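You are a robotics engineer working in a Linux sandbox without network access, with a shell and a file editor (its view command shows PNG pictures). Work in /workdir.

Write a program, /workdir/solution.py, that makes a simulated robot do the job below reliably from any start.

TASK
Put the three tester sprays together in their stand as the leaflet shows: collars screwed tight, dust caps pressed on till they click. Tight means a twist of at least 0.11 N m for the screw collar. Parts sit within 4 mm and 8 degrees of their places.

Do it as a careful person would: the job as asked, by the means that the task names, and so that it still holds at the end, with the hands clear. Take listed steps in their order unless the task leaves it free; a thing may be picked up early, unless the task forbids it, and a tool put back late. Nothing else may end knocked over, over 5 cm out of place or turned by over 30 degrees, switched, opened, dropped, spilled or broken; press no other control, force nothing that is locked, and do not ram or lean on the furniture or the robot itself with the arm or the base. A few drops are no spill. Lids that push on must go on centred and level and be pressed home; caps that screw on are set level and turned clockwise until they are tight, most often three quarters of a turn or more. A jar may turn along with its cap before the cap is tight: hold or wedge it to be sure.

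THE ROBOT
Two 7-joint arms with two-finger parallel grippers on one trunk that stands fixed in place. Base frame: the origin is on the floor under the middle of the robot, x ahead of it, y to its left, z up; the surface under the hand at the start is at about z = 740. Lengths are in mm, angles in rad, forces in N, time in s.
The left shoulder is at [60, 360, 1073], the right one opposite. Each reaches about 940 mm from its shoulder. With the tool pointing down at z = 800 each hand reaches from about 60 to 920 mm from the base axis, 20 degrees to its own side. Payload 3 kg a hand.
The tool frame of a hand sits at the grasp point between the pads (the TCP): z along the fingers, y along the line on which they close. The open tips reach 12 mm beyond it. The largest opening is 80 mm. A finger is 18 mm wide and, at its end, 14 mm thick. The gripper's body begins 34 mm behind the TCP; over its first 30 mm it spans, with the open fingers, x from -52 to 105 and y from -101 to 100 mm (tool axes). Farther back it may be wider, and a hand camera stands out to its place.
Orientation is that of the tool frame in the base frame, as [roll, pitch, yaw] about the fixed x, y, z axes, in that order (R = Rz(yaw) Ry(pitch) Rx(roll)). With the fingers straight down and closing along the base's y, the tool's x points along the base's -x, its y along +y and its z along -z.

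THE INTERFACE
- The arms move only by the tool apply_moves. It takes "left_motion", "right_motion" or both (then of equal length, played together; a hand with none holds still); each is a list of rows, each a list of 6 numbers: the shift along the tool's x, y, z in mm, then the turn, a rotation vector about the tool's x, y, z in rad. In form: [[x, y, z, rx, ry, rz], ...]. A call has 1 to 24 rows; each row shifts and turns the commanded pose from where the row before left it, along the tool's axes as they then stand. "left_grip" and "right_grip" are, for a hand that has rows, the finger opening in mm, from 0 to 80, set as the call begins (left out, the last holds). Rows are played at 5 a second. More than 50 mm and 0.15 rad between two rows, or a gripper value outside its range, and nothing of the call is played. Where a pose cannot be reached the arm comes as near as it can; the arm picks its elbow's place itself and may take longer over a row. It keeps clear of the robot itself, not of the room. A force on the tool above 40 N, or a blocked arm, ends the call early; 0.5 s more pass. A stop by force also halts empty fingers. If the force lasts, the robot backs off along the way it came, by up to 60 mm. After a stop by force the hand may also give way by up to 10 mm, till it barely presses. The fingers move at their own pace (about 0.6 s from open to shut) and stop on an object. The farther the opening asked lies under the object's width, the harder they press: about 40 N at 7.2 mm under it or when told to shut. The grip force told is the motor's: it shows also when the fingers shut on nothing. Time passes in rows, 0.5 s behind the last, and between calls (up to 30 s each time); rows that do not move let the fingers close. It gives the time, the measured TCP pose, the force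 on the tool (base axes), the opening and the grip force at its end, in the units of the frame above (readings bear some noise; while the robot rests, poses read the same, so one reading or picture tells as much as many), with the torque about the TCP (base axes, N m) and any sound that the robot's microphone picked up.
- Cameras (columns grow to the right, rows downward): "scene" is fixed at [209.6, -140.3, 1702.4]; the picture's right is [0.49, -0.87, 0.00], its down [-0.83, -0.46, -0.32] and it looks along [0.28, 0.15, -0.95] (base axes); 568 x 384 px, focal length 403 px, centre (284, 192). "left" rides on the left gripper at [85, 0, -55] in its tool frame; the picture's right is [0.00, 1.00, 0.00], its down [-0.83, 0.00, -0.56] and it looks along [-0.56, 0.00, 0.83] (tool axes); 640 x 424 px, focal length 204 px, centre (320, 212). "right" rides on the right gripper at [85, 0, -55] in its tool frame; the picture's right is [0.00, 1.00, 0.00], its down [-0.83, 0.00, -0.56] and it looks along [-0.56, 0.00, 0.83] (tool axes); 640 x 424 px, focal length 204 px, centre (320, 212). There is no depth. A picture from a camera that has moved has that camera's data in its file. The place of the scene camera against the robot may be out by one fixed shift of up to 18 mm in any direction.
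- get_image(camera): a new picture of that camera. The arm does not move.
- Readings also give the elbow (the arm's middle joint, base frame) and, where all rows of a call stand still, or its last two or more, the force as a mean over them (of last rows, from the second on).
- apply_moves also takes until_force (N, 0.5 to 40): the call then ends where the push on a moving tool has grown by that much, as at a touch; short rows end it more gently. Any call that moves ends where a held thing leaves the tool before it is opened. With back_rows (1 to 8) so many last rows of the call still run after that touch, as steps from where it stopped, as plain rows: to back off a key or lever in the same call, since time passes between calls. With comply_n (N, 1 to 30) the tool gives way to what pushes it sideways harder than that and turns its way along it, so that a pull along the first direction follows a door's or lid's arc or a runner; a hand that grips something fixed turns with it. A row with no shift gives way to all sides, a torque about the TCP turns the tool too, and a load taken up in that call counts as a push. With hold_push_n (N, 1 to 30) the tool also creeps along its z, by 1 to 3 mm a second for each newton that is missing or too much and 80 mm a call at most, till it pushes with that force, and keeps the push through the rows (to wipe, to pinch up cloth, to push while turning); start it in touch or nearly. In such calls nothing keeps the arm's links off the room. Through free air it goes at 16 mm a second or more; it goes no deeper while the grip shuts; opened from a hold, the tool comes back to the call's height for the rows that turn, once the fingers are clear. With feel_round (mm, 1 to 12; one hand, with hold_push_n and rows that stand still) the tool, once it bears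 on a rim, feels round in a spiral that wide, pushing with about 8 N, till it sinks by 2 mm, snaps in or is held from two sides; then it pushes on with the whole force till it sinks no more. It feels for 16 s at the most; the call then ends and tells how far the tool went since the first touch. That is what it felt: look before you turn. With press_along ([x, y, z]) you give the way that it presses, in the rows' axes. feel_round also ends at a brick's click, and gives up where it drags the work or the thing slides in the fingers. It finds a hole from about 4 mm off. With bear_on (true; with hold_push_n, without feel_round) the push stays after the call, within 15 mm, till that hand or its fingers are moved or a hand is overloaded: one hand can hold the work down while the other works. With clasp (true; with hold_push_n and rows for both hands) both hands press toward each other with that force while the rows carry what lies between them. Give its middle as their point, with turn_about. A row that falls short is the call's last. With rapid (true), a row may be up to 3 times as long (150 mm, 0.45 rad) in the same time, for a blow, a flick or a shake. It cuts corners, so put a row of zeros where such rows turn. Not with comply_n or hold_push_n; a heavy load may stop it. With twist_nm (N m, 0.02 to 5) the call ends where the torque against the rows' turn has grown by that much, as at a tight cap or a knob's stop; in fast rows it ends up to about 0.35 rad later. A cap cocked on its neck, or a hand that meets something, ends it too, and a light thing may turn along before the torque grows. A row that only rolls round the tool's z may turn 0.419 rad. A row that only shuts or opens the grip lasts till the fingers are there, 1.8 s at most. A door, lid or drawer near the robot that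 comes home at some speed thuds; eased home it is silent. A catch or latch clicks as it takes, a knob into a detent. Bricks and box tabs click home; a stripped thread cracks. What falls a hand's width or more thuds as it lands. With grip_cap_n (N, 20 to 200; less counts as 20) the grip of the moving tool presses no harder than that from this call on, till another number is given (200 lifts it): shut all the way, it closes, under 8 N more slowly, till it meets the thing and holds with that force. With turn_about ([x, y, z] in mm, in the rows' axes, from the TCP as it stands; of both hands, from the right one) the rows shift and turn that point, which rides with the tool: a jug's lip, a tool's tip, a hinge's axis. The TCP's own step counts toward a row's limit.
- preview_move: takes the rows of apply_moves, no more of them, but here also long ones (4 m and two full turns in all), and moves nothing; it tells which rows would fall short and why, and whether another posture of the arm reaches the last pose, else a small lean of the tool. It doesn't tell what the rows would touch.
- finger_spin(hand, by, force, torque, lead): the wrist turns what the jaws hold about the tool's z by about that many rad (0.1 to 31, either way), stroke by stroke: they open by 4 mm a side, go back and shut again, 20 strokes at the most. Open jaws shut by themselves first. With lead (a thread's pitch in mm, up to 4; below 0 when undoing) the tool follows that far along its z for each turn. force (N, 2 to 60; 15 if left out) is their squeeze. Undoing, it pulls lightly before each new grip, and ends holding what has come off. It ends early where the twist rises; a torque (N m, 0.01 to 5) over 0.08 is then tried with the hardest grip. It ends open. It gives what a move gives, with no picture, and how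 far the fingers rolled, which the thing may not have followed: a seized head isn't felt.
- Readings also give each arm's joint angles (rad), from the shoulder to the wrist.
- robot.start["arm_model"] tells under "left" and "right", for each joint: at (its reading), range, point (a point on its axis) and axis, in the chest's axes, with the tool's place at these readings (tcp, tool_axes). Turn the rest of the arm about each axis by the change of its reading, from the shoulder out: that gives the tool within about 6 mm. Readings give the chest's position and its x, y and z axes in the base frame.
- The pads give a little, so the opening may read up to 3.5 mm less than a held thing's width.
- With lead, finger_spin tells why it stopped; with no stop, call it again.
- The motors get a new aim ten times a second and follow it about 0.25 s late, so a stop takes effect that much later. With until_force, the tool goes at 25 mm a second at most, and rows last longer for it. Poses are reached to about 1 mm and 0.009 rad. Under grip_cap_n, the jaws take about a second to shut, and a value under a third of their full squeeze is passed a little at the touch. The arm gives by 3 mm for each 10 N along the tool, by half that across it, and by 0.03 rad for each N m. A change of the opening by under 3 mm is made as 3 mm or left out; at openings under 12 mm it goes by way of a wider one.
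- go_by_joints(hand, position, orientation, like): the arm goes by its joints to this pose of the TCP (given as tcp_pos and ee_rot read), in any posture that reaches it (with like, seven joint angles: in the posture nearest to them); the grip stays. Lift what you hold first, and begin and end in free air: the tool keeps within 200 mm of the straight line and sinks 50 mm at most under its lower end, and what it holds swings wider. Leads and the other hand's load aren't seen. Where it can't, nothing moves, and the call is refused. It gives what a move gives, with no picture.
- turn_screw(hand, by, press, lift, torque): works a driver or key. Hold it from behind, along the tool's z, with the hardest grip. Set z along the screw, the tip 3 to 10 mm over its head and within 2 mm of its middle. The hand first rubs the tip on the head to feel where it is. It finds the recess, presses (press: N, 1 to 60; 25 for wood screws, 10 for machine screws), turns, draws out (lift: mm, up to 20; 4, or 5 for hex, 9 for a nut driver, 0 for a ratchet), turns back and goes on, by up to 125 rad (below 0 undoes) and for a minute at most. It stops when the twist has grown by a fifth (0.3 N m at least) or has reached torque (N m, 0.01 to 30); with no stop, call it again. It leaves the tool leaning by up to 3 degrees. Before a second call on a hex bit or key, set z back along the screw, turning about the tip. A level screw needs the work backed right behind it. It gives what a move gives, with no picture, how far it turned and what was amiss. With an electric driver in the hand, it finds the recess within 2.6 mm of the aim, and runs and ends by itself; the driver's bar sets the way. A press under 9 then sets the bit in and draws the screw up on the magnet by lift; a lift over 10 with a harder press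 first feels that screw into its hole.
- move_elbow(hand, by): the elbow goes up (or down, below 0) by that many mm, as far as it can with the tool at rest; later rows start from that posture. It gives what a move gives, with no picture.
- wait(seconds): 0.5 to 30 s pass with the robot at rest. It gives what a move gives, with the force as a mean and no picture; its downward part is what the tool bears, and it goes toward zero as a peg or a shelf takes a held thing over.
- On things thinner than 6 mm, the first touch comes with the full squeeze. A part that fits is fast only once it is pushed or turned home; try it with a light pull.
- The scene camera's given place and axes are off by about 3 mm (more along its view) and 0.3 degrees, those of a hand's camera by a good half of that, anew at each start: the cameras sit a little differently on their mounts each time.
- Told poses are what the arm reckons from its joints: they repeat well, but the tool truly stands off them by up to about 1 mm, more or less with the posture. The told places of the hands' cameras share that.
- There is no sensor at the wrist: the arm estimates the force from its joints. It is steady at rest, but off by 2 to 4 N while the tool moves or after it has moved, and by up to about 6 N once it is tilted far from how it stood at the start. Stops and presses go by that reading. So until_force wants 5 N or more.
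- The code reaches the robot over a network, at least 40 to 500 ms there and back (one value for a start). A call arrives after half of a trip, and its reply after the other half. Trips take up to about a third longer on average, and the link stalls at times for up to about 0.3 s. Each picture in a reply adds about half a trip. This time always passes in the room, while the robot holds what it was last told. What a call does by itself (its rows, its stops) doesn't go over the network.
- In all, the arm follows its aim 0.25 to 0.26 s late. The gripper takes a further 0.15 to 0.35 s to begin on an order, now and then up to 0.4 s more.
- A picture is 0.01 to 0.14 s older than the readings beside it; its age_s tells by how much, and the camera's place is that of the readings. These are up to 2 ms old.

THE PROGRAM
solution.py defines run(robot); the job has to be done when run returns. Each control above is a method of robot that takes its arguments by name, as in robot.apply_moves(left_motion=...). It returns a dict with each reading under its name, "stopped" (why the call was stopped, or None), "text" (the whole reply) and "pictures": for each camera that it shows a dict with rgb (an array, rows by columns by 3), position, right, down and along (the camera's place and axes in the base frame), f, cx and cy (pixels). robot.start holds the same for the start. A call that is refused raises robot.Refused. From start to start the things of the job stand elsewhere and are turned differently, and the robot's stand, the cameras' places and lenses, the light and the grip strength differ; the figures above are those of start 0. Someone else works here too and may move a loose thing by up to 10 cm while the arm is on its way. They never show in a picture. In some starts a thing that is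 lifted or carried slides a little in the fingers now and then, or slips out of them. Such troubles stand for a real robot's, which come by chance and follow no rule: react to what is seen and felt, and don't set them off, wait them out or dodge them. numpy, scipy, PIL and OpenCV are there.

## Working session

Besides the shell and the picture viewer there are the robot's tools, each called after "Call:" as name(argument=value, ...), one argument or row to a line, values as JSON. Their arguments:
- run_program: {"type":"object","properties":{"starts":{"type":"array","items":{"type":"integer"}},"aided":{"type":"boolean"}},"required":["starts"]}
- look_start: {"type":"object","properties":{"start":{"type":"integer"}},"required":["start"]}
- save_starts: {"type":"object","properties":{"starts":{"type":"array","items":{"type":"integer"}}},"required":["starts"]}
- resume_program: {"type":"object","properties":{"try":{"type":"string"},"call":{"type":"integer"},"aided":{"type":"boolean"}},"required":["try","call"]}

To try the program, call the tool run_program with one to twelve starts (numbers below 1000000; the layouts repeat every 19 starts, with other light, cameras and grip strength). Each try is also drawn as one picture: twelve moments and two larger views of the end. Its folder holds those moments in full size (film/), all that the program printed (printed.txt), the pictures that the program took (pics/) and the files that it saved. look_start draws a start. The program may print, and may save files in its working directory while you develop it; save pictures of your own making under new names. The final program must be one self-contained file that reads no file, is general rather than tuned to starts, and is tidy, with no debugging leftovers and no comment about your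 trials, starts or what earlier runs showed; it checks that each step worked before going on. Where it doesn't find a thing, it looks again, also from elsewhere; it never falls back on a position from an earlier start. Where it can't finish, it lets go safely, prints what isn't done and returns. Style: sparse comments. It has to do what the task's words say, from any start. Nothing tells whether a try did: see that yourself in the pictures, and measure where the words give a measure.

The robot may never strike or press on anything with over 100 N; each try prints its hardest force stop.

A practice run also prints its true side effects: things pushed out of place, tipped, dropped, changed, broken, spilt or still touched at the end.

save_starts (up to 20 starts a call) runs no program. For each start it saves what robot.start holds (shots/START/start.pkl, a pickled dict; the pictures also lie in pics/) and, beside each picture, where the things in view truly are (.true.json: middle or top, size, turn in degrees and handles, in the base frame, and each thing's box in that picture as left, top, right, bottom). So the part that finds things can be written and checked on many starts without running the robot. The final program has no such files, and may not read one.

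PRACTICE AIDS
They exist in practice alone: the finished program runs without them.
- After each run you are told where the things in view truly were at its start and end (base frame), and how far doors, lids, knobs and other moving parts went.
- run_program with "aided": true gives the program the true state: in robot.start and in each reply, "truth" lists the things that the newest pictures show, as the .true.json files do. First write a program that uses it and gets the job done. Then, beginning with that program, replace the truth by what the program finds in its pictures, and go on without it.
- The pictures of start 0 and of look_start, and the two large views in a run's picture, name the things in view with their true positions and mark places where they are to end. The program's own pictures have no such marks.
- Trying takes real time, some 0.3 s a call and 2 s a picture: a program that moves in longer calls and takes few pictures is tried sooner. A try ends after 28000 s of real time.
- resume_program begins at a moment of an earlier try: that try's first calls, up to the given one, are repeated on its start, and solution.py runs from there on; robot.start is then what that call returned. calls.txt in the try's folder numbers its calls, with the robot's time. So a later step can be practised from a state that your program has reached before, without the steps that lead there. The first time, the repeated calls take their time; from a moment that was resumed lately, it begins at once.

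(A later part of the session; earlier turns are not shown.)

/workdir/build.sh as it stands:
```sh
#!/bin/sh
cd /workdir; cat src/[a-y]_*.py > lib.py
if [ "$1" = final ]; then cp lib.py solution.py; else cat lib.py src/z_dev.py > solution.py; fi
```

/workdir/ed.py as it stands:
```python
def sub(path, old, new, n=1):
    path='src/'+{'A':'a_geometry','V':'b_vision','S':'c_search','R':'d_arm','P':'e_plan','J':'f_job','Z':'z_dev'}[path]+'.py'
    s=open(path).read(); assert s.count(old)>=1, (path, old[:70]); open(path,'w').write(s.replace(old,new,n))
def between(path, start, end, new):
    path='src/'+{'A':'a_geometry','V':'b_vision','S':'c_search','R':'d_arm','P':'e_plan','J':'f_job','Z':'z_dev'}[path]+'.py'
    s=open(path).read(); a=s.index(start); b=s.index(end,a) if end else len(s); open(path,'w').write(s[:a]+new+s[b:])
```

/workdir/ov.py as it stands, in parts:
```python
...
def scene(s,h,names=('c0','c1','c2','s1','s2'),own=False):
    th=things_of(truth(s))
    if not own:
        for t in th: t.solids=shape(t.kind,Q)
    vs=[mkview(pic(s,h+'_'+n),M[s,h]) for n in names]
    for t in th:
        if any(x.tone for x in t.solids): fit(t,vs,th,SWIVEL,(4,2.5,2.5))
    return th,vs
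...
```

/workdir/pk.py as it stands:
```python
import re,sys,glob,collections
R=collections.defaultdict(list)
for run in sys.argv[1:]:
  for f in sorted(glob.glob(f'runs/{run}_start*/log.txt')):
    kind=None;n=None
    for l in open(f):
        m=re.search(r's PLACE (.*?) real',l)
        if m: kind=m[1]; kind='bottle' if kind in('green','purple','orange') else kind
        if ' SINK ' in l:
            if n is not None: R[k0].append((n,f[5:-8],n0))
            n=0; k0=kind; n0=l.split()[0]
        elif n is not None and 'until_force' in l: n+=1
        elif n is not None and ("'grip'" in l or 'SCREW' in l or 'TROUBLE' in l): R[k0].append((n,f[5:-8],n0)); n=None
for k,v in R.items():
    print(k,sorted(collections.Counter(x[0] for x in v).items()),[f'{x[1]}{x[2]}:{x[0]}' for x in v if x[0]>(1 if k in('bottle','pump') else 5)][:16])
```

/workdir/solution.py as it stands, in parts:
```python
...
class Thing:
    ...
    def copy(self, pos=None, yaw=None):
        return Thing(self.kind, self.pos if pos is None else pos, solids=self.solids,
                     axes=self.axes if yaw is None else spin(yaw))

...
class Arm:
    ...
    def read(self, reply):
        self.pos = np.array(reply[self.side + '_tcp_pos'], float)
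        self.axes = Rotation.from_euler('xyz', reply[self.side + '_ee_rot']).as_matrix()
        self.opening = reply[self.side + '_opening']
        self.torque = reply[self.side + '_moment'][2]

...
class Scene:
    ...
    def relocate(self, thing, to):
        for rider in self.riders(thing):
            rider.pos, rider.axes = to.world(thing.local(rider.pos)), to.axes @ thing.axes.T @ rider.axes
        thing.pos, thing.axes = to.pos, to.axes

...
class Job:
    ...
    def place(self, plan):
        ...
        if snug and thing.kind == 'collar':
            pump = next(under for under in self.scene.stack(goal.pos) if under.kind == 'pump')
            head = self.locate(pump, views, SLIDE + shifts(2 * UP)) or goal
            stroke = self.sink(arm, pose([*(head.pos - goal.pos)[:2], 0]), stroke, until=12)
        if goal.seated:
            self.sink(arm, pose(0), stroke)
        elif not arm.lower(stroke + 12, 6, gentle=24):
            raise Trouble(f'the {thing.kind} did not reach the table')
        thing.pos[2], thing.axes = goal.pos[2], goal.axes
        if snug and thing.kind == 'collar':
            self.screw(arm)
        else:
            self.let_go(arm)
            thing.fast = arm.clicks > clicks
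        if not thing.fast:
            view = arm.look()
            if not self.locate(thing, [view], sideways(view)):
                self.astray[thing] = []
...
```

```bash
cd /workdir && cat src/d_arm.py src/c_search.py
```

```text
# ---------------------------------------------------------------- arms

class Trouble(Exception):
    """Something went wrong that a new look and another try may mend."""


class Pose:
    """The tool pointing down, headed along yaw (not wrapped) and pitched about the line on which it closes."""

    def __init__(self, pos, yaw=0.0, pitch=0.0):
        self.pos, self.yaw, self.pitch = np.array(pos, float), yaw, pitch
        c, s = math.cos(pitch), math.sin(pitch)
        self.axes = spin(yaw) @ np.array([[-c, 0, s], [0, 1, 0], [-s, 0, -c]])

    def shifted(self, by):
        return Pose(self.pos + by, self.yaw, self.pitch)

    def at_height(self, z):
        return self.shifted((z - self.pos[2]) * UP)

    def steps_to(self, other, length, angle):
        swing = math.hypot(other.yaw - self.yaw, other.pitch - self.pitch)
        n = math.ceil(max(norm(other.pos - self.pos) / length, swing / angle) - 1e-6)
        return [Pose(self.pos + k * (other.pos - self.pos), self.yaw + k * (other.yaw - self.yaw),
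                     self.pitch + k * (other.pitch - self.pitch)) for k in np.arange(1, n + 1) / max(n, 1)]


class Grasp:
    """How a thing sits in the hand: its foot in tool axes, the pitch that sets it upright, its yaw less the hand's."""

    def __init__(self, thing, pos, axes, seen=None):
        seen = seen or thing
        self.thing, self.foot = thing, (seen.pos - pos) @ axes
        inside = axes.T @ seen.axes
        self.pitch = math.atan2(-inside[0, 2], -inside[2, 2])
        level = Pose(pos, 0, self.pitch).axes @ inside
        self.twist = math.atan2(level[1, 0], level[0, 0])

    def pose_for(self, foot, yaw):
        pose = Pose(foot, yaw, self.pitch)
        return pose.shifted(-pose.axes @ self.foot)

    def load_at(self, pos, axes):
        inside = Pose(pos, 0, self.pitch).axes.T @ spin(self.twist)
        return Thing(self.thing.kind, pos + axes @ self.foot, axes=axes @ inside)


UPPER_ARM, FOREARM, WRIST_BACK, WRIST_SIDE, FOREARM_KINK = 326.6, 392.8, 207.0, 88.0, 0.212


def rows_between(pos, axes, poses):
    rows = []
    for pose in poses:
        rows.append([*((pose.pos - pos) @ axes), *Rotation.from_matrix(axes.T @ pose.axes).as_rotvec()])
        pos, axes = pose.pos, pose.axes
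    return [[float(value) for value in row] for row in rows]


class Arm:
    def __init__(self, robot, side):
        self.robot, self.side, self.sign = robot, side, 1 if side == 'left' else -1
        model = robot.start['arm_model'][side]
        self.shoulder = np.array(robot.start['chest position']) + model['point'][1]
        roll_sign = np.sign(model['axis'][6][2])
        self.roll_range = sorted(roll_sign * np.array(model['range'][6]))
        self.mount, self.grasp, self.parked, self.clicks = np.zeros(6), None, False, 0
        self.read(robot.start)
        eye, axes = camera_frame(robot.start['pictures'][side])
        self.tool_from_camera = (self.pos - eye) @ axes, axes.T @ self.axes
        self.aim = Pose(self.pos, self.bearing(self.pos) + roll_sign * model['at'][6])
        self.resync()

    def read(self, reply):
        self.pos = np.array(reply[self.side + '_tcp_pos'], float)
        self.axes = Rotation.from_euler('xyz', reply[self.side + '_ee_rot']).as_matrix()
        self.opening = reply[self.side + '_opening']
        self.torque = reply[self.side + '_moment'][2]

    def listen(self, reply):
        self.clicks += bool(re.search('heard.*(snap|click)', reply.get('text', '')))

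    @property
    def pose(self):
        yaw = self.aim.yaw + wrap(heading(self.axes[:, 1]) - self.aim.yaw)
        return Pose(self.pos, yaw, math.atan2(self.axes[:, 2] @ spin(yaw)[:, 0], -self.axes[2, 2]))

    def resync(self):
        self.aim, self.aim_axes = self.pose, self.axes

    def bearing(self, pos):
        return math.atan2(*(pos - self.shoulder)[1::-1])

    def posture(self, pose):
        """With the elbow up: wrist, forearm's direction, room to full stretch (mm) and to the roll's ends (rad)."""
        z = pose.axes[:, 2]
        wrist = back = pose.pos - WRIST_BACK * z
        for _ in range(4):
            way = wrist - self.shoulder
            span = norm(way)
            bend = math.acos(np.clip((span ** 2 + FOREARM ** 2 - UPPER_ARM ** 2) / (2 * span * FOREARM), -1, 1))
            slope = math.asin(way[2] / span) - bend - FOREARM_KINK
            forearm = spin(self.bearing(wrist)) @ [math.cos(slope), 0, math.sin(slope)]
            outward = forearm - (forearm @ z) * z
            outward /= norm(outward)
            wrist = back - WRIST_SIDE * outward
        plain = pose.yaw - self.bearing(pose.pos)
        roll = plain + wrap(math.atan2(-outward @ pose.axes[:, 1], -outward @ pose.axes[:, 0]) - plain)
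        slack = UPPER_ARM + FOREARM - norm(wrist - self.shoulder)
        return wrist, forearm, slack, min(roll - self.roll_range[0], self.roll_range[1] - roll)

    def reaches(self, pose, spare=6.0):
        _, _, slack, roll_room = self.posture(pose)
        return slack > spare and roll_room > 0.12

    def swings(self, start, end):
        """Whether the arm reaches all poses on the way between two, a little higher up."""
        return all(self.reaches(pose.shifted(50 * UP), 0) for pose in start.steps_to(end, 80, 0.3))

    def follow(self, poses, rest=0, grip=None, **options):
        """Plays the poses as rows; returns why they were stopped, if they were."""
        if grip is not None:
            options[self.side + '_grip'] = float(np.clip(grip, 0, 80))
        poses = poses + [(poses or [self.aim])[-1]] * rest or [self.aim]
        for first in range(0, len(poses), 24):
            path = [self.aim, *poses[first:first + 24]]
            rows = rows_between(self.aim.pos, self.aim_axes, path[1:])
            try:
                reply = self.robot.apply_moves(**{self.side + '_motion': rows}, **options)
            except self.robot.Refused as refusal:
                raise Trouble(f'a move of the {self.side} arm was refused: {refusal}')
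            self.read(reply)
            self.listen(reply)
            stopped = reply['stopped']
            self.aim = self.nearest_on(path) if stopped else path[-1]
            self.aim_axes = self.aim.axes
            if stopped:
                if 'measured one' in stopped:
                    self.resync()
                return stopped
        return None

    def nearest_on(self, path):
        fine = [path[0]] + [pose for a, b in zip(path, path[1:]) for pose in a.steps_to(b, 0.2, 0.004)]
        return min(fine, key=lambda pose: norm(pose.pos - self.pos) + 100 * norm(pose.axes - self.axes))

    def move(self, *corners, stride=45.0, rest=0, grip=None):
        """Goes through free air, from corner to corner."""
        poses, last = [], self.aim
        for corner in corners:
            steps = last.steps_to(corner, stride, 0.14)
            poses += [last] * bool(poses and steps) + steps
            last = corner
        stopped = self.follow(poses, rest, grip)
        if stopped:
            raise Trouble(f'the {self.side} arm was stopped: {stopped}')
        missed = norm(self.pos - self.aim.pos)
        if rest and missed > 2:
            self.resync()
            if missed > 15:
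                raise Trouble(f'the {self.side} arm fell short')

    def roll(self, yaw):
        """Turns the upright tool about itself."""
        if self.follow(self.aim.steps_to(Pose(self.aim.pos, yaw), 1, 0.4), rest=1):
            raise Trouble(f'the {self.side} hand was stopped while turning')

    def trim(self, goal, foot=(0, 0, 0), within=0.5):
        """Nudges the hand until the point foot (tool axes) stands as it would in the goal pose."""
        for share in (1, 0.6):
            off = goal.pos + goal.axes @ foot - self.pos - self.axes @ foot
            swing = goal.yaw - self.pose.yaw
            if norm(off * [1, 1, 0.3]) < within and abs(swing) + abs(goal.pitch - self.aim.pitch) < within / 80:
                return
            self.move(Pose(self.aim.pos + share * off, self.aim.yaw + share * swing, goal.pitch), stride=15, rest=1)

    def lower(self, by, force, gentle=0.0):
        """Goes straight down, the last part slowly, until the push has grown by force; tells whether it has."""
        slow = self.aim.shifted(-max(by - gentle, 0) * UP)
        poses = self.aim.steps_to(slow, max(5.0, by / 10), 1) + slow.steps_to(self.aim.shifted(-by * UP), 2.5, 1)
        stopped = self.follow(poses, until_force=force)
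        if stopped and 'as much as was asked' not in stopped:
            raise Trouble(f'the {self.side} arm was stopped: {stopped}')
        return bool(stopped)

    def holds(self):
        return PARTS[self.grasp.thing.kind].fills(self.opening, self.grasp.twist)

        self.follow([], grip=opening)

    def look(self):
        reply = self.robot.get_image(camera=self.side)
        self.listen(reply)
        picture = reply['pictures'][self.side]
        (eye, axes), (shift, swing) = camera_frame(picture), self.tool_from_camera
        self.pos, self.axes = eye + axes @ shift, axes @ swing
        load = self.grasp and self.grasp.load_at(self.pos, self.axes)
        return View(picture, self.pos, self.axes, self.opening, self.mount, load)


# ---------------------------------------------------------------- finding things

def spots(xs, ys):
    return np.array(list(itertools.product(xs, ys)), float)


def circle(radius, count=8):
    return ring(radius, 0, count=count)[:, :2]


def round_pattern(tone, height, radius):
    return [(tone, height, circle(7, 6), 1), (tone, height, circle(radius + 16), -1.5),
            ('table', 0, circle(radius + 24), 0.3)]


# Where each kind shows which colour: (colour, height over the table, places, weight).
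PATTERNS = {
    **{tone: [(tone, 8, circle(8, 4), 0.5), (tone, 88, circle(10, 6), 0.6), (tone, 108, circle(6, 4), 0.4),
              (tone, 100, circle(48), -1), (tone, 0, circle(50), -1.3), ('table', 0, circle(55), 0.3)]
       for tone in COLOURS},
    'cap': round_pattern('teal', 17, 13.5),
    'collar': round_pattern('black', 10, 15.6),
    'stand': [('black', 22, spots((-106, -50, -28, 28, 50, 106), (0, 25)), 0.6),
              ('black', 22, spots((-90, -66, -12, 12, 66, 90), (-8, 33)), 0.6),
              ('black', 13, spots(range(-80, 81, 40), (-32, -23)), 0.5),
              ('yellow', 10, spots(range(-105, 106, 30), (-44,)), 0.7),
              ('white', 10, spots((-104, 104), (-34, -24)), 0.3),
              ('table', 0, spots(range(-90, 91, 45), (-60, 75)), 0.3)],
    'pump holder': [('white', 138, spots((-2, 2), (-48, 0, 48)), 0.7), ('white', 124, spots((-6, 6), (-48, 0, 48)), 0.5),
                    ('wood', 122, spots((-14, 0, 14), (-72, -24, 24, 72)), 1),
                    ('wood', 122, spots((-36, 36), (-60, 0, 60)), -0.3)],
    'sign': [('yellow', 41, spots(range(-84, 85, 14), (0,)), 1), ('yellow', 18, spots((-82, -72, 72, 82), (0,)), 0.4),
             ('yellow', 30, spots((-102, 102), (0,)), -0.4), ('yellow', 30, spots(range(-80, 81, 40), (-30, 30)), -0.4),
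             ('wood', 10, spots((-50, 0, 50), (-15, 15)), 0.3)],
    'leaflet': [('white', 10, spots(range(-200, 201, 20), (4,)), 1), ('white', 90, spots(range(-200, 201, 25), (34,)), 0.5),
                ('table', 0, spots(range(-200, 201, 20), (-10,)), 1), ('white', 10, spots((-230, -220, 220, 230), (4,)), -0.5)],
}
TURNS = {'stand': np.radians(np.arange(0, 360, 3)), 'pump holder': np.radians(np.arange(0, 180, 5)),
         'sign': np.radians(np.arange(0, 180, 2)), 'leaflet': np.radians(np.arange(-130, -49, 2))}
BENCH = ((240, 1100), (-480, 520))


def candidates(kind, views, known, area=BENCH, count=6):
    """The places where the kind's colour pattern suits the pictures best: (score, x, y, yaw)."""
    pattern = PATTERNS[kind]
    cell = 5.0 if kind == 'leaflet' else 3.0
    pad = int(max(np.linalg.norm(places, axis=1).max() for _, _, places, _ in pattern) / cell) + 2
    xs, ys = (np.arange(low - pad * cell, high + pad * cell, cell) for low, high in area)
    grid = np.stack(np.meshgrid(xs, ys, [TABLE], indexing='ij'), -1)[:, :, 0]
    clear = [view.open * ~view.cover(known, grow=2) for view in views]
    layers = []
    for tone, height, places, weight in pattern:
        pixels = [view.project(grid + height * UP) for view in views]
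        votes = sum(sample((2 * v.tones[tone] - 1 if weight > 0 else v.tones[tone]) * c, p)
                    for v, c, p in zip(views, clear, pixels))
        seen = sum(sample(c, p) for c, p in zip(clear, pixels))
        layers.append((places, votes / (seen + 0.3) * np.float32(weight / len(places))))
    rows, columns = len(xs) - 2 * pad, len(ys) - 2 * pad
    best, yaws = np.full((rows, columns), -9.0), np.zeros((rows, columns))
    for yaw in TURNS.get(kind, [0.0]):
        score = np.zeros((rows, columns), np.float32)
        for places, layer in layers:
            for i, j in np.round(places @ spin(yaw)[:2, :2].T / cell).astype(int) + pad:
                score += layer[i:i + rows, j:j + columns]
        yaws[score > best] = yaw
        best = np.maximum(best, score)
    best = cv2.GaussianBlur(best, (0, 0), 0.7) / sum(max(entry[3], 0) for entry in pattern)
    found, apart = [], 300 if kind == 'leaflet' else 27
    for _ in range(count):
        i, j = np.unravel_index(best.argmax(), best.shape)
        found.append((best[i, j], xs[i + pad], ys[j + pad], yaws[i, j]))
        best[np.hypot(*np.ogrid[-i:rows - i, -j:columns - j]) * cell < apart] = -9
    return found


def moves_of(thing):
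    return SLIDE if thing.kind in ('cap', 'collar', 'pump') and abs(thing.axes[2, 2]) > 0.99 else SWIVEL


def search(kind, count, views, known, area=BENCH):
    """Up to count things of the kind that the pictures show, besides those known."""
    found = []
    for score, x, y, yaw in candidates(kind, views, known, area, count + 2):
        if score < 0.1:
            break
        if kind == 'leaflet':
            found += [(score, Thing(kind, (x, y, TABLE), yaw))] * int(score > 0.5)
            continue
        for start in np.radians((0, 45, 90, 135)) if kind in COLOURS else [yaw]:
            thing = Thing(kind, (x, y, TABLE + 10 * (kind == 'sign')), start)
            match = fit(thing, views, known, moves_of(thing), (10, 7, 4, 2.5, 2.5))
            if match.points > 30 and match.share > max(0.35, 0.75 - score):
                found.append((score + match.share, thing))
    best = []
    for _, thing in sorted(found, key=lambda entry: -entry[0]):
        if len(best) < count and all(norm(thing.pos - other.pos) > 24 for other in best):
            best.append(thing)
    return best


# The parts that can fall any way up: the height of the middle of their bulk, and their length.
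BULKS = {**dict.fromkeys(COLOURS, (55, 118)), 'pump': (110, 138), 'collar': (12, 24), 'cap': (16, 32)}


def blobs(kind, views, known, area):
    """Clouds of points in space at which the pictures agree on the kind's colour."""
    tone = SHAPES[kind][0].tone
    spans = [np.arange(*span, 4.0) for span in area] + [TABLE + np.arange(6, 190, 6.0)]
    grid = np.stack(np.meshgrid(*spans, indexing='ij'), -1)
    plain = tone in ('white', 'black')
    alike = [t for t in known if t.kind in (kind, 'leaflet') or plain and t.kind != 'pump holder']
    votes = 0
    for view in views:
        mask = view.tones[tone] * ~view.cover(alike, grow=1)
        if kind in COLOURS:
            # The label counts too.
            for contour in cv2.findContours(np.uint8(mask), cv2.RETR_EXTERNAL, cv2.CHAIN_APPROX_SIMPLE)[0]:
                cv2.fillConvexPoly(mask, cv2.convexHull(contour), 1)
        floor = cv2.dilate(cv2.blur(mask, (61, 61)), np.ones((41, 41))) > 0.45 if plain else False
        vote = np.where(floor, -0.3, np.where(mask > 0, 1, -1.0 * ~view.cover(known, grow=2)))
        votes += sample(np.float32(vote * view.open), view.project(grid).reshape(len(grid), -1, 2))
    votes = ndimage.gaussian_filter(votes.reshape(grid.shape[:3]), (1, 1, 0.5)) * (1 - (spans[2] - TABLE) / 500)
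    for _ in range(8):
        peak = np.unravel_index(votes.argmax(), votes.shape)
        if votes[peak] < 0.7:
            return
        near = np.linalg.norm(grid - grid[peak], axis=-1) < 15 + BULKS[kind][1] / 2
        patches, _ = ndimage.label(near & (votes > 0.55 * votes[peak]))
        blob = patches == patches[peak]
        yield grid[blob]
        votes[ndimage.binary_dilation(blob, iterations=4)] = -9


def attitudes(kind, blob):
    """The ways in which a thing of the kind could fill the blob."""
    axis = np.linalg.eigh(np.cov(blob.T, bias=True))[1][:, 2]
    yaw, tilt = math.atan2(axis[1], axis[0]), math.acos(np.clip(axis[2], -1, 1))
    if kind in ('cap', 'collar'):
        ways = [(0, 0), (0, math.pi)] + [(yaw + more, math.pi / 2) for more in np.arange(8) * math.pi / 4]
    else:
        ways = [(yaw, 0), (yaw, tilt), (yaw + math.pi, math.pi - tilt), (yaw, math.pi / 2), (yaw + math.pi, math.pi / 2)]
    rolls = (0, math.pi / 2) if kind in COLOURS else (0,)
    return [spin(yaw) @ turn([0, tilt, 0]) @ spin(roll) for (yaw, tilt), roll in itertools.product(ways, rolls)]


def hollow(thing, views):
    """Whether the upper end of a standing cap or collar is its wide open one, which is shaded inside."""
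    radius, dim, least = (12, 0.5, 0.6) if thing.kind == 'collar' else (9.5, 0.8, 0.3)
    disc = thing.world(np.vstack([ring(r, BULKS[thing.kind][1], count=int(3 * r)) for r in np.arange(1, radius + 3)]))
    inside = np.linalg.norm((disc - thing.pos)[:, :2], axis=1) < radius
    lights = [sample(view.rgb.max(-1), view.project(disc)[None])[0] for view in views]
    return min((light[inside] < dim * np.percentile(light, 90)).mean() for light in lights) > least


def search_fallen(kind, views, known, guess=None):
    """A thing of the kind in whatever attitude the pictures show it, near the guess if there is one; or None."""
    middle, found = BULKS[kind][0] * UP, []
    area = [(at - 70, at + 70) for at in guess.world(middle)[:2]] if guess else BENCH
    trials = [Thing(kind, blob.mean(0) - axes @ middle, axes=axes)
              for blob in blobs(kind, views, known, area) for axes in attitudes(kind, blob)]
    for thing in trials + [guess.copy()] if guess else trials:
        thing.pos[2] += max(0, TABLE - thing.skin()[:, 2].min())
        match = fit(thing, views, known, TUMBLE, (12, 8, 5, 2.5, 2.5), middle)
        if match.points > 40 and match.share > 0.45 and thing.skin()[:, 2].min() > TABLE - 14:
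            found.append((match.merit, thing))
    if not found:
        return None
    thing = max(found, key=lambda entry: entry[0])[1]
    if thing.axes[2, 2] > 0.99 or kind in ('cap', 'collar') and abs(thing.axes[2, 2]) > 0.9:
        thing = Thing(kind, thing.world(middle) - middle, thing.yaw)
        fit(thing, views, known, moves_of(thing) + shifts(8 * UP))
        if kind in ('cap', 'collar') and hollow(thing, views):
            thing = Thing(kind, thing.world(2 * middle), axes=turn([math.pi, 0, 0]))
            fit(thing, views, known, SLIDE + shifts(8 * UP))
        over = thing.skin()[:, 2].min() - TABLE
        thing.pos[2] -= over * (over < 7)
    return thing


def find_clutter(views, known):
    """Points on all that is neither bare table nor known: small patches are low things, wide ones flat or floor."""
    cells = np.stack(np.meshgrid(np.arange(200, 1000, 6.0), np.arange(-480, 620, 6.0), [TABLE], indexing='ij'), -1)[:, :, 0]
    bare = seen = 0
    for view in views:
        clear, pixels = view.open * ~view.cover(known, grow=4), view.project(cells)
        bare, seen = bare + sample(view.tones['table'] * clear, pixels), seen + sample(clear, pixels)
    taken = cv2.morphologyEx(np.uint8((seen > 0.5) & (bare < 0.3 * seen)), cv2.MORPH_OPEN, np.ones((4, 4)))
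    _, patches, sizes, _ = cv2.connectedComponentsWithStats(taken)
    cells[..., 2] += np.where(sizes[patches, cv2.CC_STAT_AREA] > 1000, -3, 19)
    return cells[(taken > 0) & (np.indices(taken.shape).sum(0) % 2 == 0)]
```

```bash
cd /workdir && mkdir -p bak/src023 && cp src/* bak/src023/ && PYTHONPATH=. python3 - <<'E'
from ed import *
sub('J',"        thing.pos[2], thing.axes = goal.pos[2], goal.axes\n","        self.scene.relocate(thing, goal.copy())\n")
E
./build.sh && python3 -c "import ast;ast.parse(open('solution.py').read())" && cat lg.sh && cat exp_drop.py
```

```text
#!/bin/sh
# lg.sh run start from to : log lines by call number
awk -v a=$3 -v b=$4 '/^#/{n=substr($1,2)+0; if(n>=a&&n<=b)print}' runs/$1_start$2/log.txt | sed -e "s/'until_force'/uf/; s/stopped in row/row/; s/(left hand)//; s/(right hand)//; s/the torque grew by the amount asked.*/TWIST/; s/ tilt 0$//" | cut -c1-${5:-175}
def run(robot):
    robot=_Robot(robot); job=_S['job']=Job(robot); sc=job.scene
    rng=np.random.default_rng(int(abs(robot.start['left_tcp_pos'][0]*1000+robot.start['pictures']['left']['rgb'].sum())))
    job.survey(); grip=job.grip; dropped=[]
    def drop(thing,goal):
        plan=sc.plan(thing,goal)
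        if not plan: return False
        def g(plan): grip(plan); _arm_drop(plan.arm,int(rng.integers(0,17))+4*(thing.kind=='pump'))
        job.grip=g
        try: job.carry(plan)
        except Trouble: job.withdraw()
        job.grip=grip; plan.arm.__dict__.pop('follow',None); sc.things.remove(thing); dropped.append(thing.kind); return True
    try:
        for _ in range(2):
            t,g=job.next_parts()[0]; p=sc.plan(t,g)
            if p: job.carry(p)
        idx=[t.index for t in sc.all(*COLOURS) if t.seated] or [1]
        for kind in ('pump','collar','cap'):
            n=0
            for t in sc.loose(kind):
                if n<2: n+=drop(t,sc.seat(kind,idx[n%len(idx)]))
        t,g=job.next_parts()[0]; drop(t,g)
        log('FINAL SURVEY'); seen={}
        views=job.look_around(((400, 170, 0), (660, 170, 0), (560, 0, -1.05)))
        for v in views:
            for t in _pickle.load(open(f'look{v.n:03d}.pkl','rb'))['truth']:
                k=_KIND.get(t['name']) or ('spray bottle' in t['name'] and t['name'].split()[0])
                c=np.array(t['centre'])
                if k in dropped and not any(o.kind==k and norm(o.pos[:2]-c[:2])<4 and t['tilt']<5 for o in sc.things): seen[tuple(t['centre'])]=(k,t)
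        log('DROPPED',dropped)
        for c,(k,t) in seen.items():
            log('AT',k,t['centre'],'tilt',t['tilt'],'yaw',t['yaw'],t['foot_top_z'])
            if c[2]<700 or not 330<c[0]<860: continue
            arm=job.arms[c[1]>0]; p=Pose((c[0],c[1],max(t['foot_top_z'][1]+60,850)),arm.bearing(np.array(c))/2)
            cloud=sc.cloud()
            while gaps(arm,p,80,cloud).min()<14 and p.pos[2]<1000: p=p.shifted(10*UP)
            try:
                a=job.look_from(arm,job.vantage(arm,p),80); b=job.look_from(arm,p); log('CLOSE',k,list(c),a.n,b.n)
            except Trouble as e: log(e); job.withdraw()
    except Exception: log(_tb.format_exc())
    log('END real %.0f'%(_time.time()-_S['t0']))
```

Call:
run_program(
  starts=[37,40,36,34],
)

```text
start 37: the program ran to its end; ended at 724 s after 357 calls; force stops 0; side effects: none; picture: runs/024_start37/film.png
truly, at the start (base frame, mm): tester stand middle [628.0, -12.0, 758.0], turned -88.0 degrees; purple spray bottle middle [496.0, -229.0, 799.0], turned -103.0 degrees; mist pump middle [564.0, 183.0, 823.0], turned -92.0 degrees; green spray bottle middle [681.0, -198.0, 799.0], turned -93.0 degrees; mist pump middle [612.0, 181.0, 823.0], turned -92.0 degrees; orange spray bottle middle [429.0, -160.0, 799.0], turned -81.0 degrees; mist pump middle [660.0, 179.0, 823.0], turned -92.0 degrees; tester sign middle [520.0, 32.0, 767.0], turned -89.0 degrees; screw collar middle [475.0, 224.0, 752.0], turned -106.0 degrees; dust cap middle [421.0, 204.0, 756.0], turned -123.0 degrees; screw collar middle [459.0, -77.0, 752.0], turned -154.0 degrees; dust cap middle [461.0, 100.0, 756.0], turned -113.0 degrees; screw collar middle [419.0, 5.0, 752.0], turned -66.0 degrees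; dust cap middle [396.0, 86.0, 756.0], turned 117.0 degrees; pump holder middle [612.0, 181.0, 801.0], turned -92.0 degrees; tester spray leaflet middle [834.0, -46.0, 873.0], turned -92.0 degrees
truly, at the end (base frame, mm): tester stand middle [629.0, -12.0, 758.0], turned -87.0 degrees; purple spray bottle middle [637.0, 67.0, 809.0], turned -84.0 degrees; green spray bottle middle [641.0, -11.0, 809.0], turned -86.0 degrees; orange spray bottle middle [645.0, -90.0, 809.0], turned -85.0 degrees; tester sign middle [601.0, -14.0, 767.0], turned -87.0 degrees; screw collar middle [645.0, -90.0, 869.0], turned -142.0 degrees; dust cap middle [641.0, -11.0, 889.0], turned -131.0 degrees; screw collar middle [641.0, -11.0, 869.0], turned 164.0 degrees; dust cap middle [645.0, -90.0, 889.0], turned -142.0 degrees; screw collar middle [637.0, 67.0, 869.0], turned -70.0 degrees; dust cap middle [637.0, 67.0, 889.0], turned 129.0 degrees; green mailer front wall middle [425.0, 595.0, 741.0], turned to 0.0 degrees (shut 90.0, open 0.0); green mailer right front ear middle [426.0, 492.0, 741.0], turned to -0.0 degrees (shut 90.0, open 0.0); green mailer left front ear middle [426.0, 698.0, 741.0], turned to -0.0 degrees (shut 90.0, open 0.0); green mailer middle [510.0, 595.0, 741.0], turned -90.0 degrees; green mailer right outer wall middle [510.0, 481.0, 741.0], turned to -0.0 degrees (shut 90.0, open 0.0)
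truly, parts that move: green mailer front wall turns from 90 (shut) to 0 (open) degrees: 0 at the start, 0 to 0 on the way, 0 at the end; green mailer right front ear turns from 90 (shut) to 0 (open) degrees: -0 at the start, -0 to -0 on the way, -0 at the end; green mailer left front ear turns from 90 (shut) to 0 (open) degrees: -0 at the start, -0 to -0 on the way, -0 at the end; green mailer right outer wall turns from 90 (shut) to 0 (open) degrees: -0 at the start, -0 to -0 on the way, -0 at the end
Trouble: the left arm was stopped: stopped in row 4 (left hand): the held thing left the tool; the commanded pose is now the measured one.
All parts are in place.

start 40: the program ran to its end; ended at 901 s after 415 calls; force stops 0; side effects: none; picture: runs/024_start40/film.png
truly, at the start (base frame, mm): tester stand middle [655.0, -72.0, 758.0], turned -92.0 degrees; purple spray bottle middle [731.0, -237.0, 799.0], turned -109.0 degrees; mist pump middle [672.0, 103.0, 823.0], turned -91.0 degrees; green spray bottle middle [758.0, 23.0, 799.0], turned 175.0 degrees; mist pump middle [720.0, 102.0, 823.0], turned -91.0 degrees; orange spray bottle middle [440.0, -182.0, 799.0], turned -79.0 degrees; mist pump middle [768.0, 101.0, 823.0], turned -91.0 degrees; tester sign middle [522.0, -18.0, 767.0], turned -92.0 degrees; screw collar middle [584.0, 174.0, 752.0], turned -54.0 degrees; dust cap middle [546.0, -240.0, 756.0], turned 117.0 degrees; screw collar middle [460.0, 53.0, 752.0], turned -29.0 degrees; dust cap middle [769.0, -154.0, 756.0], turned -42.0 degrees; screw collar middle [767.0, 174.0, 752.0], turned 116.0 degrees; dust cap middle [482.0, -255.0, 756.0], turned -153.0 degrees; laundry bar carton middle [509.0, 265.0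, 749.0], turned -90.0 degrees; cistern blocks carton middle [649.0, 265.0, 749.0], turned -90.0 degrees
truly, at the end (base frame, mm): tester stand middle [656.0, -72.0, 758.0], turned -91.0 degrees; purple spray bottle middle [671.0, 5.0, 809.0], turned -91.0 degrees; mist pump middle [669.0, -72.0, 829.0], turned -93.0 degrees; green spray bottle middle [669.0, -73.0, 809.0], turned 90.0 degrees; mist pump middle [671.0, 5.0, 829.0], turned -90.0 degrees; orange spray bottle middle [667.0, -151.0, 809.0], turned -89.0 degrees; mist pump middle [668.0, -151.0, 829.0], turned -88.0 degrees; tester sign middle [629.0, -72.0, 767.0], turned -91.0 degrees; screw collar middle [671.0, 5.0, 869.0], turned -80.0 degrees; dust cap middle [667.0, -151.0, 890.0], turned 116.0 degrees; screw collar middle [669.0, -73.0, 869.0], turned -34.0 degrees; dust cap middle [671.0, 5.0, 889.0], turned -43.0 degrees; screw collar middle [667.0, -151.0, 869.0], turned 111.0 degrees; dust cap middle [669.0, -73.0, 889.0], turned -145.0 degrees; green mailer front wall middle [475.0, 545.0, 741.0], turned to 0.0 degrees (shut 90.0, open 0.0); green mailer right front ear middle [476.0, 442.0, 741.0], turned to -0.0 degrees (shut 90.0, open 0.0)
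truly, parts that move: green mailer front wall turns from 90 (shut) to 0 (open) degrees: 0 at the start, 0 to 0 on the way, 0 at the end; green mailer left front ear turns from 90 (shut) to 0 (open) degrees: -0 at the start, -0 to -0 on the way, -0 at the end; green mailer right front ear turns from 90 (shut) to 0 (open) degrees: -0 at the start, -0 to -0 on the way, -0 at the end
Trouble: the left arm was stopped: stopped in row 2 (left hand): the held thing left the tool; the commanded pose is now the measured one.
All parts are in place.

start 36: the program ran to its end; ended at 869 s after 420 calls; force stops 0; side effects: none; picture: runs/024_start36/film.png
truly, at the start (base frame, mm): tester stand middle [725.0, 23.0, 758.0], turned -89.0 degrees; purple spray bottle middle [649.0, -252.0, 799.0], turned 168.0 degrees; mist pump middle [672.0, 192.0, 823.0], turned -90.0 degrees; green spray bottle middle [670.0, -157.0, 799.0], turned -20.0 degrees; mist pump middle [720.0, 192.0, 823.0], turned -90.0 degrees; orange spray bottle middle [514.0, -50.0, 799.0], turned 1.0 degrees; mist pump middle [768.0, 192.0, 823.0], turned -90.0 degrees; tester sign middle [612.0, -5.0, 767.0], turned -99.0 degrees; screw collar middle [572.0, 151.0, 752.0], turned 51.0 degrees; dust cap middle [840.0, 183.0, 756.0], turned 170.0 degrees; screw collar middle [592.0, 239.0, 752.0], turned -147.0 degrees; dust cap middle [541.0, -129.0, 756.0], turned -104.0 degrees; screw collar middle [840.0, 8.0, 752.0], turned -133.0 degrees; dust cap middle [516.0, -187.0, 756.0], turned -172.0 degrees; pump holder middle [720.0, 192.0, 801.0], turned -90.0 degrees; laundry bar carton middle [559.0, 315.0, 749.0], turned -90.0 degrees
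truly, at the end (base frame, mm): tester stand middle [725.0, 23.0, 758.0], turned -89.0 degrees; purple spray bottle middle [736.0, 100.0, 809.0], turned -88.0 degrees; green spray bottle middle [737.0, 23.0, 809.0], turned -89.0 degrees; orange spray bottle middle [738.0, -55.0, 809.0], turned 92.0 degrees; mist pump middle [738.0, -54.0, 829.0], turned -86.0 degrees; tester sign middle [697.0, 22.0, 767.0], turned -89.0 degrees; screw collar middle [737.0, 23.0, 869.0], turned 37.0 degrees; dust cap middle [736.0, 100.0, 889.0], turned 161.0 degrees; screw collar middle [738.0, -55.0, 869.0], turned 167.0 degrees; dust cap middle [738.0, -55.0, 889.0], turned -103.0 degrees; screw collar middle [736.0, 100.0, 869.0], turned -59.0 degrees; dust cap middle [737.0, 23.0, 889.0], turned -138.0 degrees; green mailer right front ear middle [526.0, 492.0, 741.0], turned to -0.0 degrees (shut 90.0, open 0.0); green mailer middle [610.0, 595.0, 741.0], turned -90.0 degrees; green mailer right outer wall middle [610.0, 481.0, 741.0], turned to -0.0 degrees (shut 90.0, open 0.0)
truly, parts that move: green mailer front wall turns from 90 (shut) to 0 (open) degrees: 0 at the start, 0 to 0 on the way, 0 at the end; green mailer right front ear turns from 90 (shut) to 0 (open) degrees: -0 at the start, -0 to -0 on the way, -0 at the end; green mailer left front ear turns from 90 (shut) to 0 (open) degrees: -0 at the start, -0 to -0 on the way, -0 at the end; green mailer right outer wall turns from 90 (shut) to 0 (open) degrees: -0 at the start, -0 to -0 on the way, -0 at the end
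All parts are in place.

start 34: the program ran to its end; ended at 744 s after 411 calls; force stops 0; side effects: none; picture: runs/024_start34/film.png
truly, at the start (base frame, mm): tester stand middle [556.0, -46.0, 758.0], turned -89.0 degrees; purple spray bottle middle [670.0, -170.0, 799.0], turned -162.0 degrees; mist pump middle [549.0, 164.0, 823.0], turned -105.0 degrees; green spray bottle middle [599.0, -279.0, 799.0], turned 108.0 degrees; mist pump middle [595.0, 152.0, 823.0], turned -105.0 degrees; orange spray bottle middle [460.0, -207.0, 799.0], turned 69.0 degrees; mist pump middle [642.0, 140.0, 823.0], turned -105.0 degrees; tester sign middle [466.0, -14.0, 767.0], turned -86.0 degrees; screw collar middle [328.0, -80.0, 752.0], turned -18.0 degrees; dust cap middle [375.0, -13.0, 756.0], turned 40.0 degrees; screw collar middle [390.0, -206.0, 752.0], turned 139.0 degrees; dust cap middle [508.0, -274.0, 756.0], turned -38.0 degrees; screw collar middle [417.0, 106.0, 752.0], turned 37.0 degrees; dust cap middle [450.0, -292.0, 756.0], turned -24.0 degrees; pump holder middle [595.0, 152.0, 801.0], turned -105.0 degrees; cistern blocks carton middle [549.0, 265.0, 749.0], turned -90.0 degrees
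truly, at the end (base frame, mm): tester stand middle [556.0, -46.0, 758.0], turned -90.0 degrees; purple spray bottle middle [568.0, 31.0, 809.0], turned -89.0 degrees; green spray bottle middle [569.0, -47.0, 809.0], turned 91.0 degrees; orange spray bottle middle [569.0, -124.0, 809.0], turned 91.0 degrees; mist pump middle [570.0, -124.0, 829.0], turned -88.0 degrees; tester sign middle [529.0, -47.0, 767.0], turned -90.0 degrees; screw collar middle [569.0, -124.0, 869.0], turned -75.0 degrees; dust cap middle [568.0, 31.0, 889.0], turned 49.0 degrees; screw collar middle [568.0, 31.0, 869.0], turned 144.0 degrees; dust cap middle [569.0, -124.0, 889.0], turned -28.0 degrees; screw collar middle [569.0, -47.0, 869.0], turned 3.0 degrees; dust cap middle [569.0, -47.0, 889.0], turned -34.0 degrees; green mailer front wall middle [375.0, 545.0, 741.0], turned to 0.0 degrees (shut 90.0, open 0.0); green mailer left front ear middle [376.0, 648.0, 741.0], turned to -0.0 degrees (shut 90.0, open 0.0); green mailer middle [460.0, 545.0, 741.0], turned -90.0 degrees; green mailer right front ear middle [376.0, 442.0, 741.0], turned to -0.0 degrees (shut 90.0, open 0.0)
truly, parts that move: green mailer front wall turns from 90 (shut) to 0 (open) degrees: 0 at the start, 0 to 0 on the way, 0 at the end; green mailer left front ear turns from 90 (shut) to 0 (open) degrees: -0 at the start, -0 to -0 on the way, -0 at the end; green mailer right front ear turns from 90 (shut) to 0 (open) degrees: -0 at the start, -0 to -0 on the way, -0 at the end
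All parts are in place.
```

```bash
cd /workdir; for s in 37 40; do echo == $s; grep -nE "^#[0-9]+ [0-9]+s (PICK|TROUBLE|WITHDRAW|SET_DOWN|EXAMINE|SURVEY|END|  FALLEN)" runs/024_start$s/log.txt | cut -d: -f2- | cut -c1-150 | head -24; done; python3 pk.py 024
```

```text
== 37
#0 0s SURVEY  real 0
#14 24s PICK green right cost 2 at [ 681. -197.  740.] yaw 2 pitch 0 to [640. -11. 750.] seat real 61
#30 67s PICK purple right cost 2 at [ 496. -229.  740.] yaw 79 pitch 0 to [637.  67. 750.] seat real 123
#47 97s PICK orange right cost 2 at [ 429. -160.  740.] yaw 101 pitch 0 to [645. -88. 750.] seat real 180
#66 127s PICK pump right cost 5 at [563. 184. 754.] yaw 37 pitch 0 to [638.  67. 760.] seat real 239
#82 160s PICK pump left cost 6 at [611. 181. 754.] yaw -23 pitch 0 to [641. -11. 760.] seat real 300
#96 191s TROUBLE in sink the left arm was stopped: stopped in row 4 (left hand): the held thing left the tool; the commanded pose is now the measured 
#96 191s TROUBLE in place the left arm was stopped: stopped in row 4 (left hand): the held thing left the tool; the commanded pose is now the measured
#96 191s WITHDRAW  real 351
#99 196s SURVEY  real 356
#112 216s PICK pump left cost 7 at [659. 178. 754.] yaw -43 pitch 0 to [643. -89. 760.] seat real 390
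#129 257s PICK collar left cost 0 at [418.   6. 740.] yaw -40 pitch 0 to [636.  67. 863.] seat real 461
#171 351s PICK collar left cost 1 at [459. -77. 740.] yaw -10 pitch 0 to [640. -11. 863.] seat real 700
#216 450s PICK collar left cost 1 at [475. 225. 740.] yaw -20 pitch 0 to [643. -89. 863.] seat real 972
#260 550s PICK cap left cost 0 at [396.  87. 740.] yaw -40 pitch 0 to [636.  66. 874.] seat real 1258
#283 593s PICK cap left cost 0 at [420. 204. 740.] yaw -20 pitch 0 to [640. -12. 874.] seat real 1331
#305 632s PICK cap left cost 0 at [460. 100. 740.] yaw -10 pitch 0 to [644. -90. 874.] seat real 1399
#334 686s PICK sign right cost 15 at [510.  33. 750.] yaw -88 pitch -72 to [600. -13. 750.] seat real 1494
#357 724s END real 1555
== 40
#0 0s SURVEY  real 0
#14 25s PICK cap right cost 2 at [ 767. -153.  740.] yaw 30 pitch 0 to [495. 150. 740.] spot real 62
#31 72s PICK collar left cost 11 at [765. 172. 740.] yaw -80 pitch 20 to [450. -15. 740.] spot real 130
#48 109s PICK green left cost 5 at [755.  22. 740.] yaw 84 pitch 0 to [667. -72. 750.] seat real 189
#55 123s TROUBLE in pick the left arm was stopped: stopped in row 2 (left hand): the held thing left the tool; the commanded pose is now the measured 
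#55 123s WITHDRAW  real 208
#56 124s SET_DOWN  real 210
#61 133s SURVEY  real 221
#74 156s   FALLEN green 6 [754.8 22.9 740.0] tilt 0 
#74 156s EXAMINE green real 270
#79 185s   FALLEN green 8 [755.6 22.3 740.0] tilt 0 
#79 185s PICK green left cost 5 at [756.  22. 740.] yaw 84 pitch 0 to [667. -72. 750.] seat real 325
#94 235s PICK purple right cost 3 at [ 729. -237.  740.] yaw 70 pitch 0 to [670.   5. 750.] seat real 397
#122 283s PICK orange right cost 2 at [ 438. -182.  740.] yaw 103 pitch 0 to [ 666. -151.  750.] seat real 487
#141 315s PICK pump left cost 6 at [718. 101. 754.] yaw -22 pitch 0 to [671.   5. 760.] seat real 547
#158 355s PICK pump left cost 6 at [670. 102. 754.] yaw -32 pitch 0 to [666. -73. 760.] seat real 618
#175 391s PICK pump left cost 13 at [766. 100. 754.] yaw -32 pitch 10 to [ 664. -151.  760.] seat real 683
#192 426s PICK collar left cost 0 at [583. 174. 740.] yaw -10 pitch 0 to [671.   5. 863.] seat real 746
#229 514s PICK collar left cost 1 at [459.  53. 740.] yaw -40 pitch 0 to [666. -74. 863.] seat real 984
#274 620s PICK collar right cost 2 at [449. -13. 740.] yaw 20 pitch 0 to [ 664. -151.  863.] seat real 1249
#321 730s PICK cap right cost 0 at [495. 150. 740.] yaw 50 pitch 0 to [670.   6. 874.] seat real 1525
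#351 781s PICK cap right cost 0 at [ 481. -254.  740.] yaw 20 pitch 0 to [668. -73. 874.] seat real 1617
#377 828s PICK cap right cost 0 at [ 544. -240.  740.] yaw 20 pitch 0 to [ 665. -151.  874.] seat real 1695
#394 862s PICK sign right cost 13 at [521. -18. 750.] yaw -92 pitch -72 to [628. -71. 750.] seat real 1744
bottle [(1, 11), (4, 1)] ['024_start40#107:4']
pump [(1, 12)] []
collar [(1, 23), (2, 1)] []
cap [(1, 8), (2, 1), (3, 1), (4, 1), (18, 1)] ['024_start34#309:18']
sign [(1, 4)] []
```

```bash
cd /workdir && ./lg.sh 024 34 298 372 150 | grep -v presence | cut -c1-140 | head -70
```

```text
#299 596s     r 19 {'grip': 49.0} [505.1 -274.5 806.3] yaw -1.567 F [1.0 -0.8 0.8] Mz 0.12 op 49.10 
#300 596s   locate cap 1 True n 112 sh 0.98 0.98 d [0.0 -0.1] 0.0 at [507.0 -274.3 740.0] 
#302 600s   locate cap 2 True n 233 sh 1.00 1.00 d [0.0 0.3] 0.0 at [507.1 -274.1 740.0] 
#303 603s     r 7 {uf: 8} [507.4 -274.1 761.7] yaw -2.964 F [0.6 -2.4 0.0] Mz 0.06 op 49.10 
#304 604s     r 1 {'grip': 0.0} [507.5 -274.2 761.7] yaw -2.964 F [0.8 -2.3 -0.1] Mz 0.05 op 27.00 
#305 605s PLACE cap real 1344
#307 610s   inhand cap n dfoot [-0.1 0.0 0.4] dpitch 0.0 before  after 
#307 610s   locate stand 1 True n 396 sh 0.89 0.89 d [-1.5 0.8] -0.2 at [553.4 -45.8 740.0] 
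#309 614s   inhand cap n dfoot [-1.3 0.0 1.5] dpitch 0.0 before  after 
#309 614s   locate stand 2 True n 1188 sh 0.74 0.76 d [0.9 -0.7] -0.0 at [554.3 -46.5 740.0] 
#309 614s   locate collar 2 True n 75 sh 0.66 0.78 d [-0.4 0.2] 0.0 at [566.3 -124.6 857.0] 
#309 614s SINK  real 1364
#311 617s   trim [565.4 -125.0] off [-0.1 -0.0]
#312 619s     r 13 {uf: 6} [565.7 -124.8 902.7] yaw -2.798 F [0.1 -0.9 -0.6] Mz 0.05 op 27.00 row 9 : TOUCH
#315 622s   trim [564.6 -125.3] off [-0.3 -0.4]
#316 624s     r 8 {uf: 6} [564.6 -125.1 902.7] yaw -2.798 F [-0.3 -1.5 -0.5] Mz 0.07 op 27.00 row 4 : TOUCH
#319 626s   trim [565.5 -126.0] off [-0.6 0.3]
#320 628s     r 8 {uf: 6} [565.4 -125.2 902.7] yaw -2.798 F [-0.6 -0.7 -0.8] Mz 0.07 op 27.00 row 4 : TOUCH
#323 631s   trim [565.1 -124.4] off [-0.0 0.3]
#324 632s     r 8 {uf: 6} [565.3 -124.0 902.4] yaw -2.798 F [-0.8 0.1 -0.9] Mz -0.04 op 27.00 row 4 : TOUCH
#326 634s   trim [565.6 -126.5] off [-0.2 0.1]
#327 635s     r 8 {uf: 6} [566.1 -126.3 902.6] yaw -2.798 F [-0.5 -0.4 -0.6] Mz -0.14 op 27.00 row 4 : TOUCH
#330 638s   trim [564.4 -126.4] off [0.3 -0.2]
#331 640s     r 8 {uf: 6} [564.9 -126.5 902.8] yaw -2.798 F [-1.4 0.1 -0.3] Mz 0.05 op 27.00 row 4 : TOUCH
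#333 641s   trim [566.2 -124.9] off [-0.1 -0.2]
#334 643s     r 8 {uf: 6} [566.8 -125.2 902.8] yaw -2.798 F [0.2 -0.8 -1.4] Mz 0.03 op 27.00 row 4 : TOUCH
#337 646s   trim [563.5 -124.3] off [-0.3 -0.2]
#338 647s     r 8 {uf: 6} [563.6 -124.4 902.7] yaw -2.798 F [0.8 0.3 -1.3] Mz 0.09 op 27.00 row 4 : TOUCH
#341 650s   trim [566.1 -123.8] off [-0.7 0.5]
#342 651s     r 8 {uf: 6} [566.7 -122.7 902.7] yaw -2.796 F [1.4 0.2 -0.8] Mz -0.04 op 27.00 row 4 : TOUCH
#345 654s   trim [565.9 -124.4] off [0.1 -0.1]
#346 656s     r 8 {uf: 6} [566.5 -124.3 902.6] yaw -2.798 F [1.3 -1.0 -1.0] Mz 0.14 op 27.00 row 4 : TOUCH
#349 658s   trim [563.5 -126.1] off [0.6 0.3]
#350 660s     r 8 {uf: 6} [563.9 -125.7 902.9] yaw -2.798 F [0.6 -0.9 0.2] Mz 0.03 op 27.00 row 4 : TOUCH
#353 663s   trim [564.0 -124.1] off [-0.0 -0.0]
#354 664s     r 8 {uf: 6} [564.4 -124.1 902.6] yaw -2.798 F [2.1 -1.0 -1.6] Mz -0.03 op 27.00 row 4 : TOUCH
#357 667s   trim [564.9 -123.3] off [-0.0 0.3]
#358 668s     r 8 {uf: 6} [565.8 -123.8 902.8] yaw -2.797 F [2.9 -0.5 -1.0] Mz 0.03 op 27.00 row 4 : TOUCH
#360 670s   trim [564.9 -125.7] off [-0.2 0.1]
#361 672s     r 8 {uf: 6} [565.0 -126.2 902.7] yaw -2.798 F [1.5 -0.5 -0.4] Mz -0.05 op 27.00 row 4 : TOUCH
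#364 675s   trim [564.3 -122.8] off [-0.5 -0.2]
#365 676s     r 8 {uf: 6} [564.1 -123.0 902.7] yaw -2.798 F [0.4 -1.4 -0.4] Mz 0.01 op 27.00 row 4 : TOUCH
#367 678s   trim [566.7 -125.8] off [-0.2 0.1]
#368 679s     r 8 {uf: 6} [566.4 -125.5 902.8] yaw -2.796 F [0.1 -1.4 -0.5] Mz 0.04 op 27.00 row 4 : TOUCH
#371 682s   trim [565.4 -122.9] off [-0.1 -0.3]
#372 684s     r 8 {uf: 6} [565.6 -123.2 902.5] yaw -2.805 F [-0.3 -1.8 -1.2] Mz -0.08 op 27.00 row 4 : TOUCH
```

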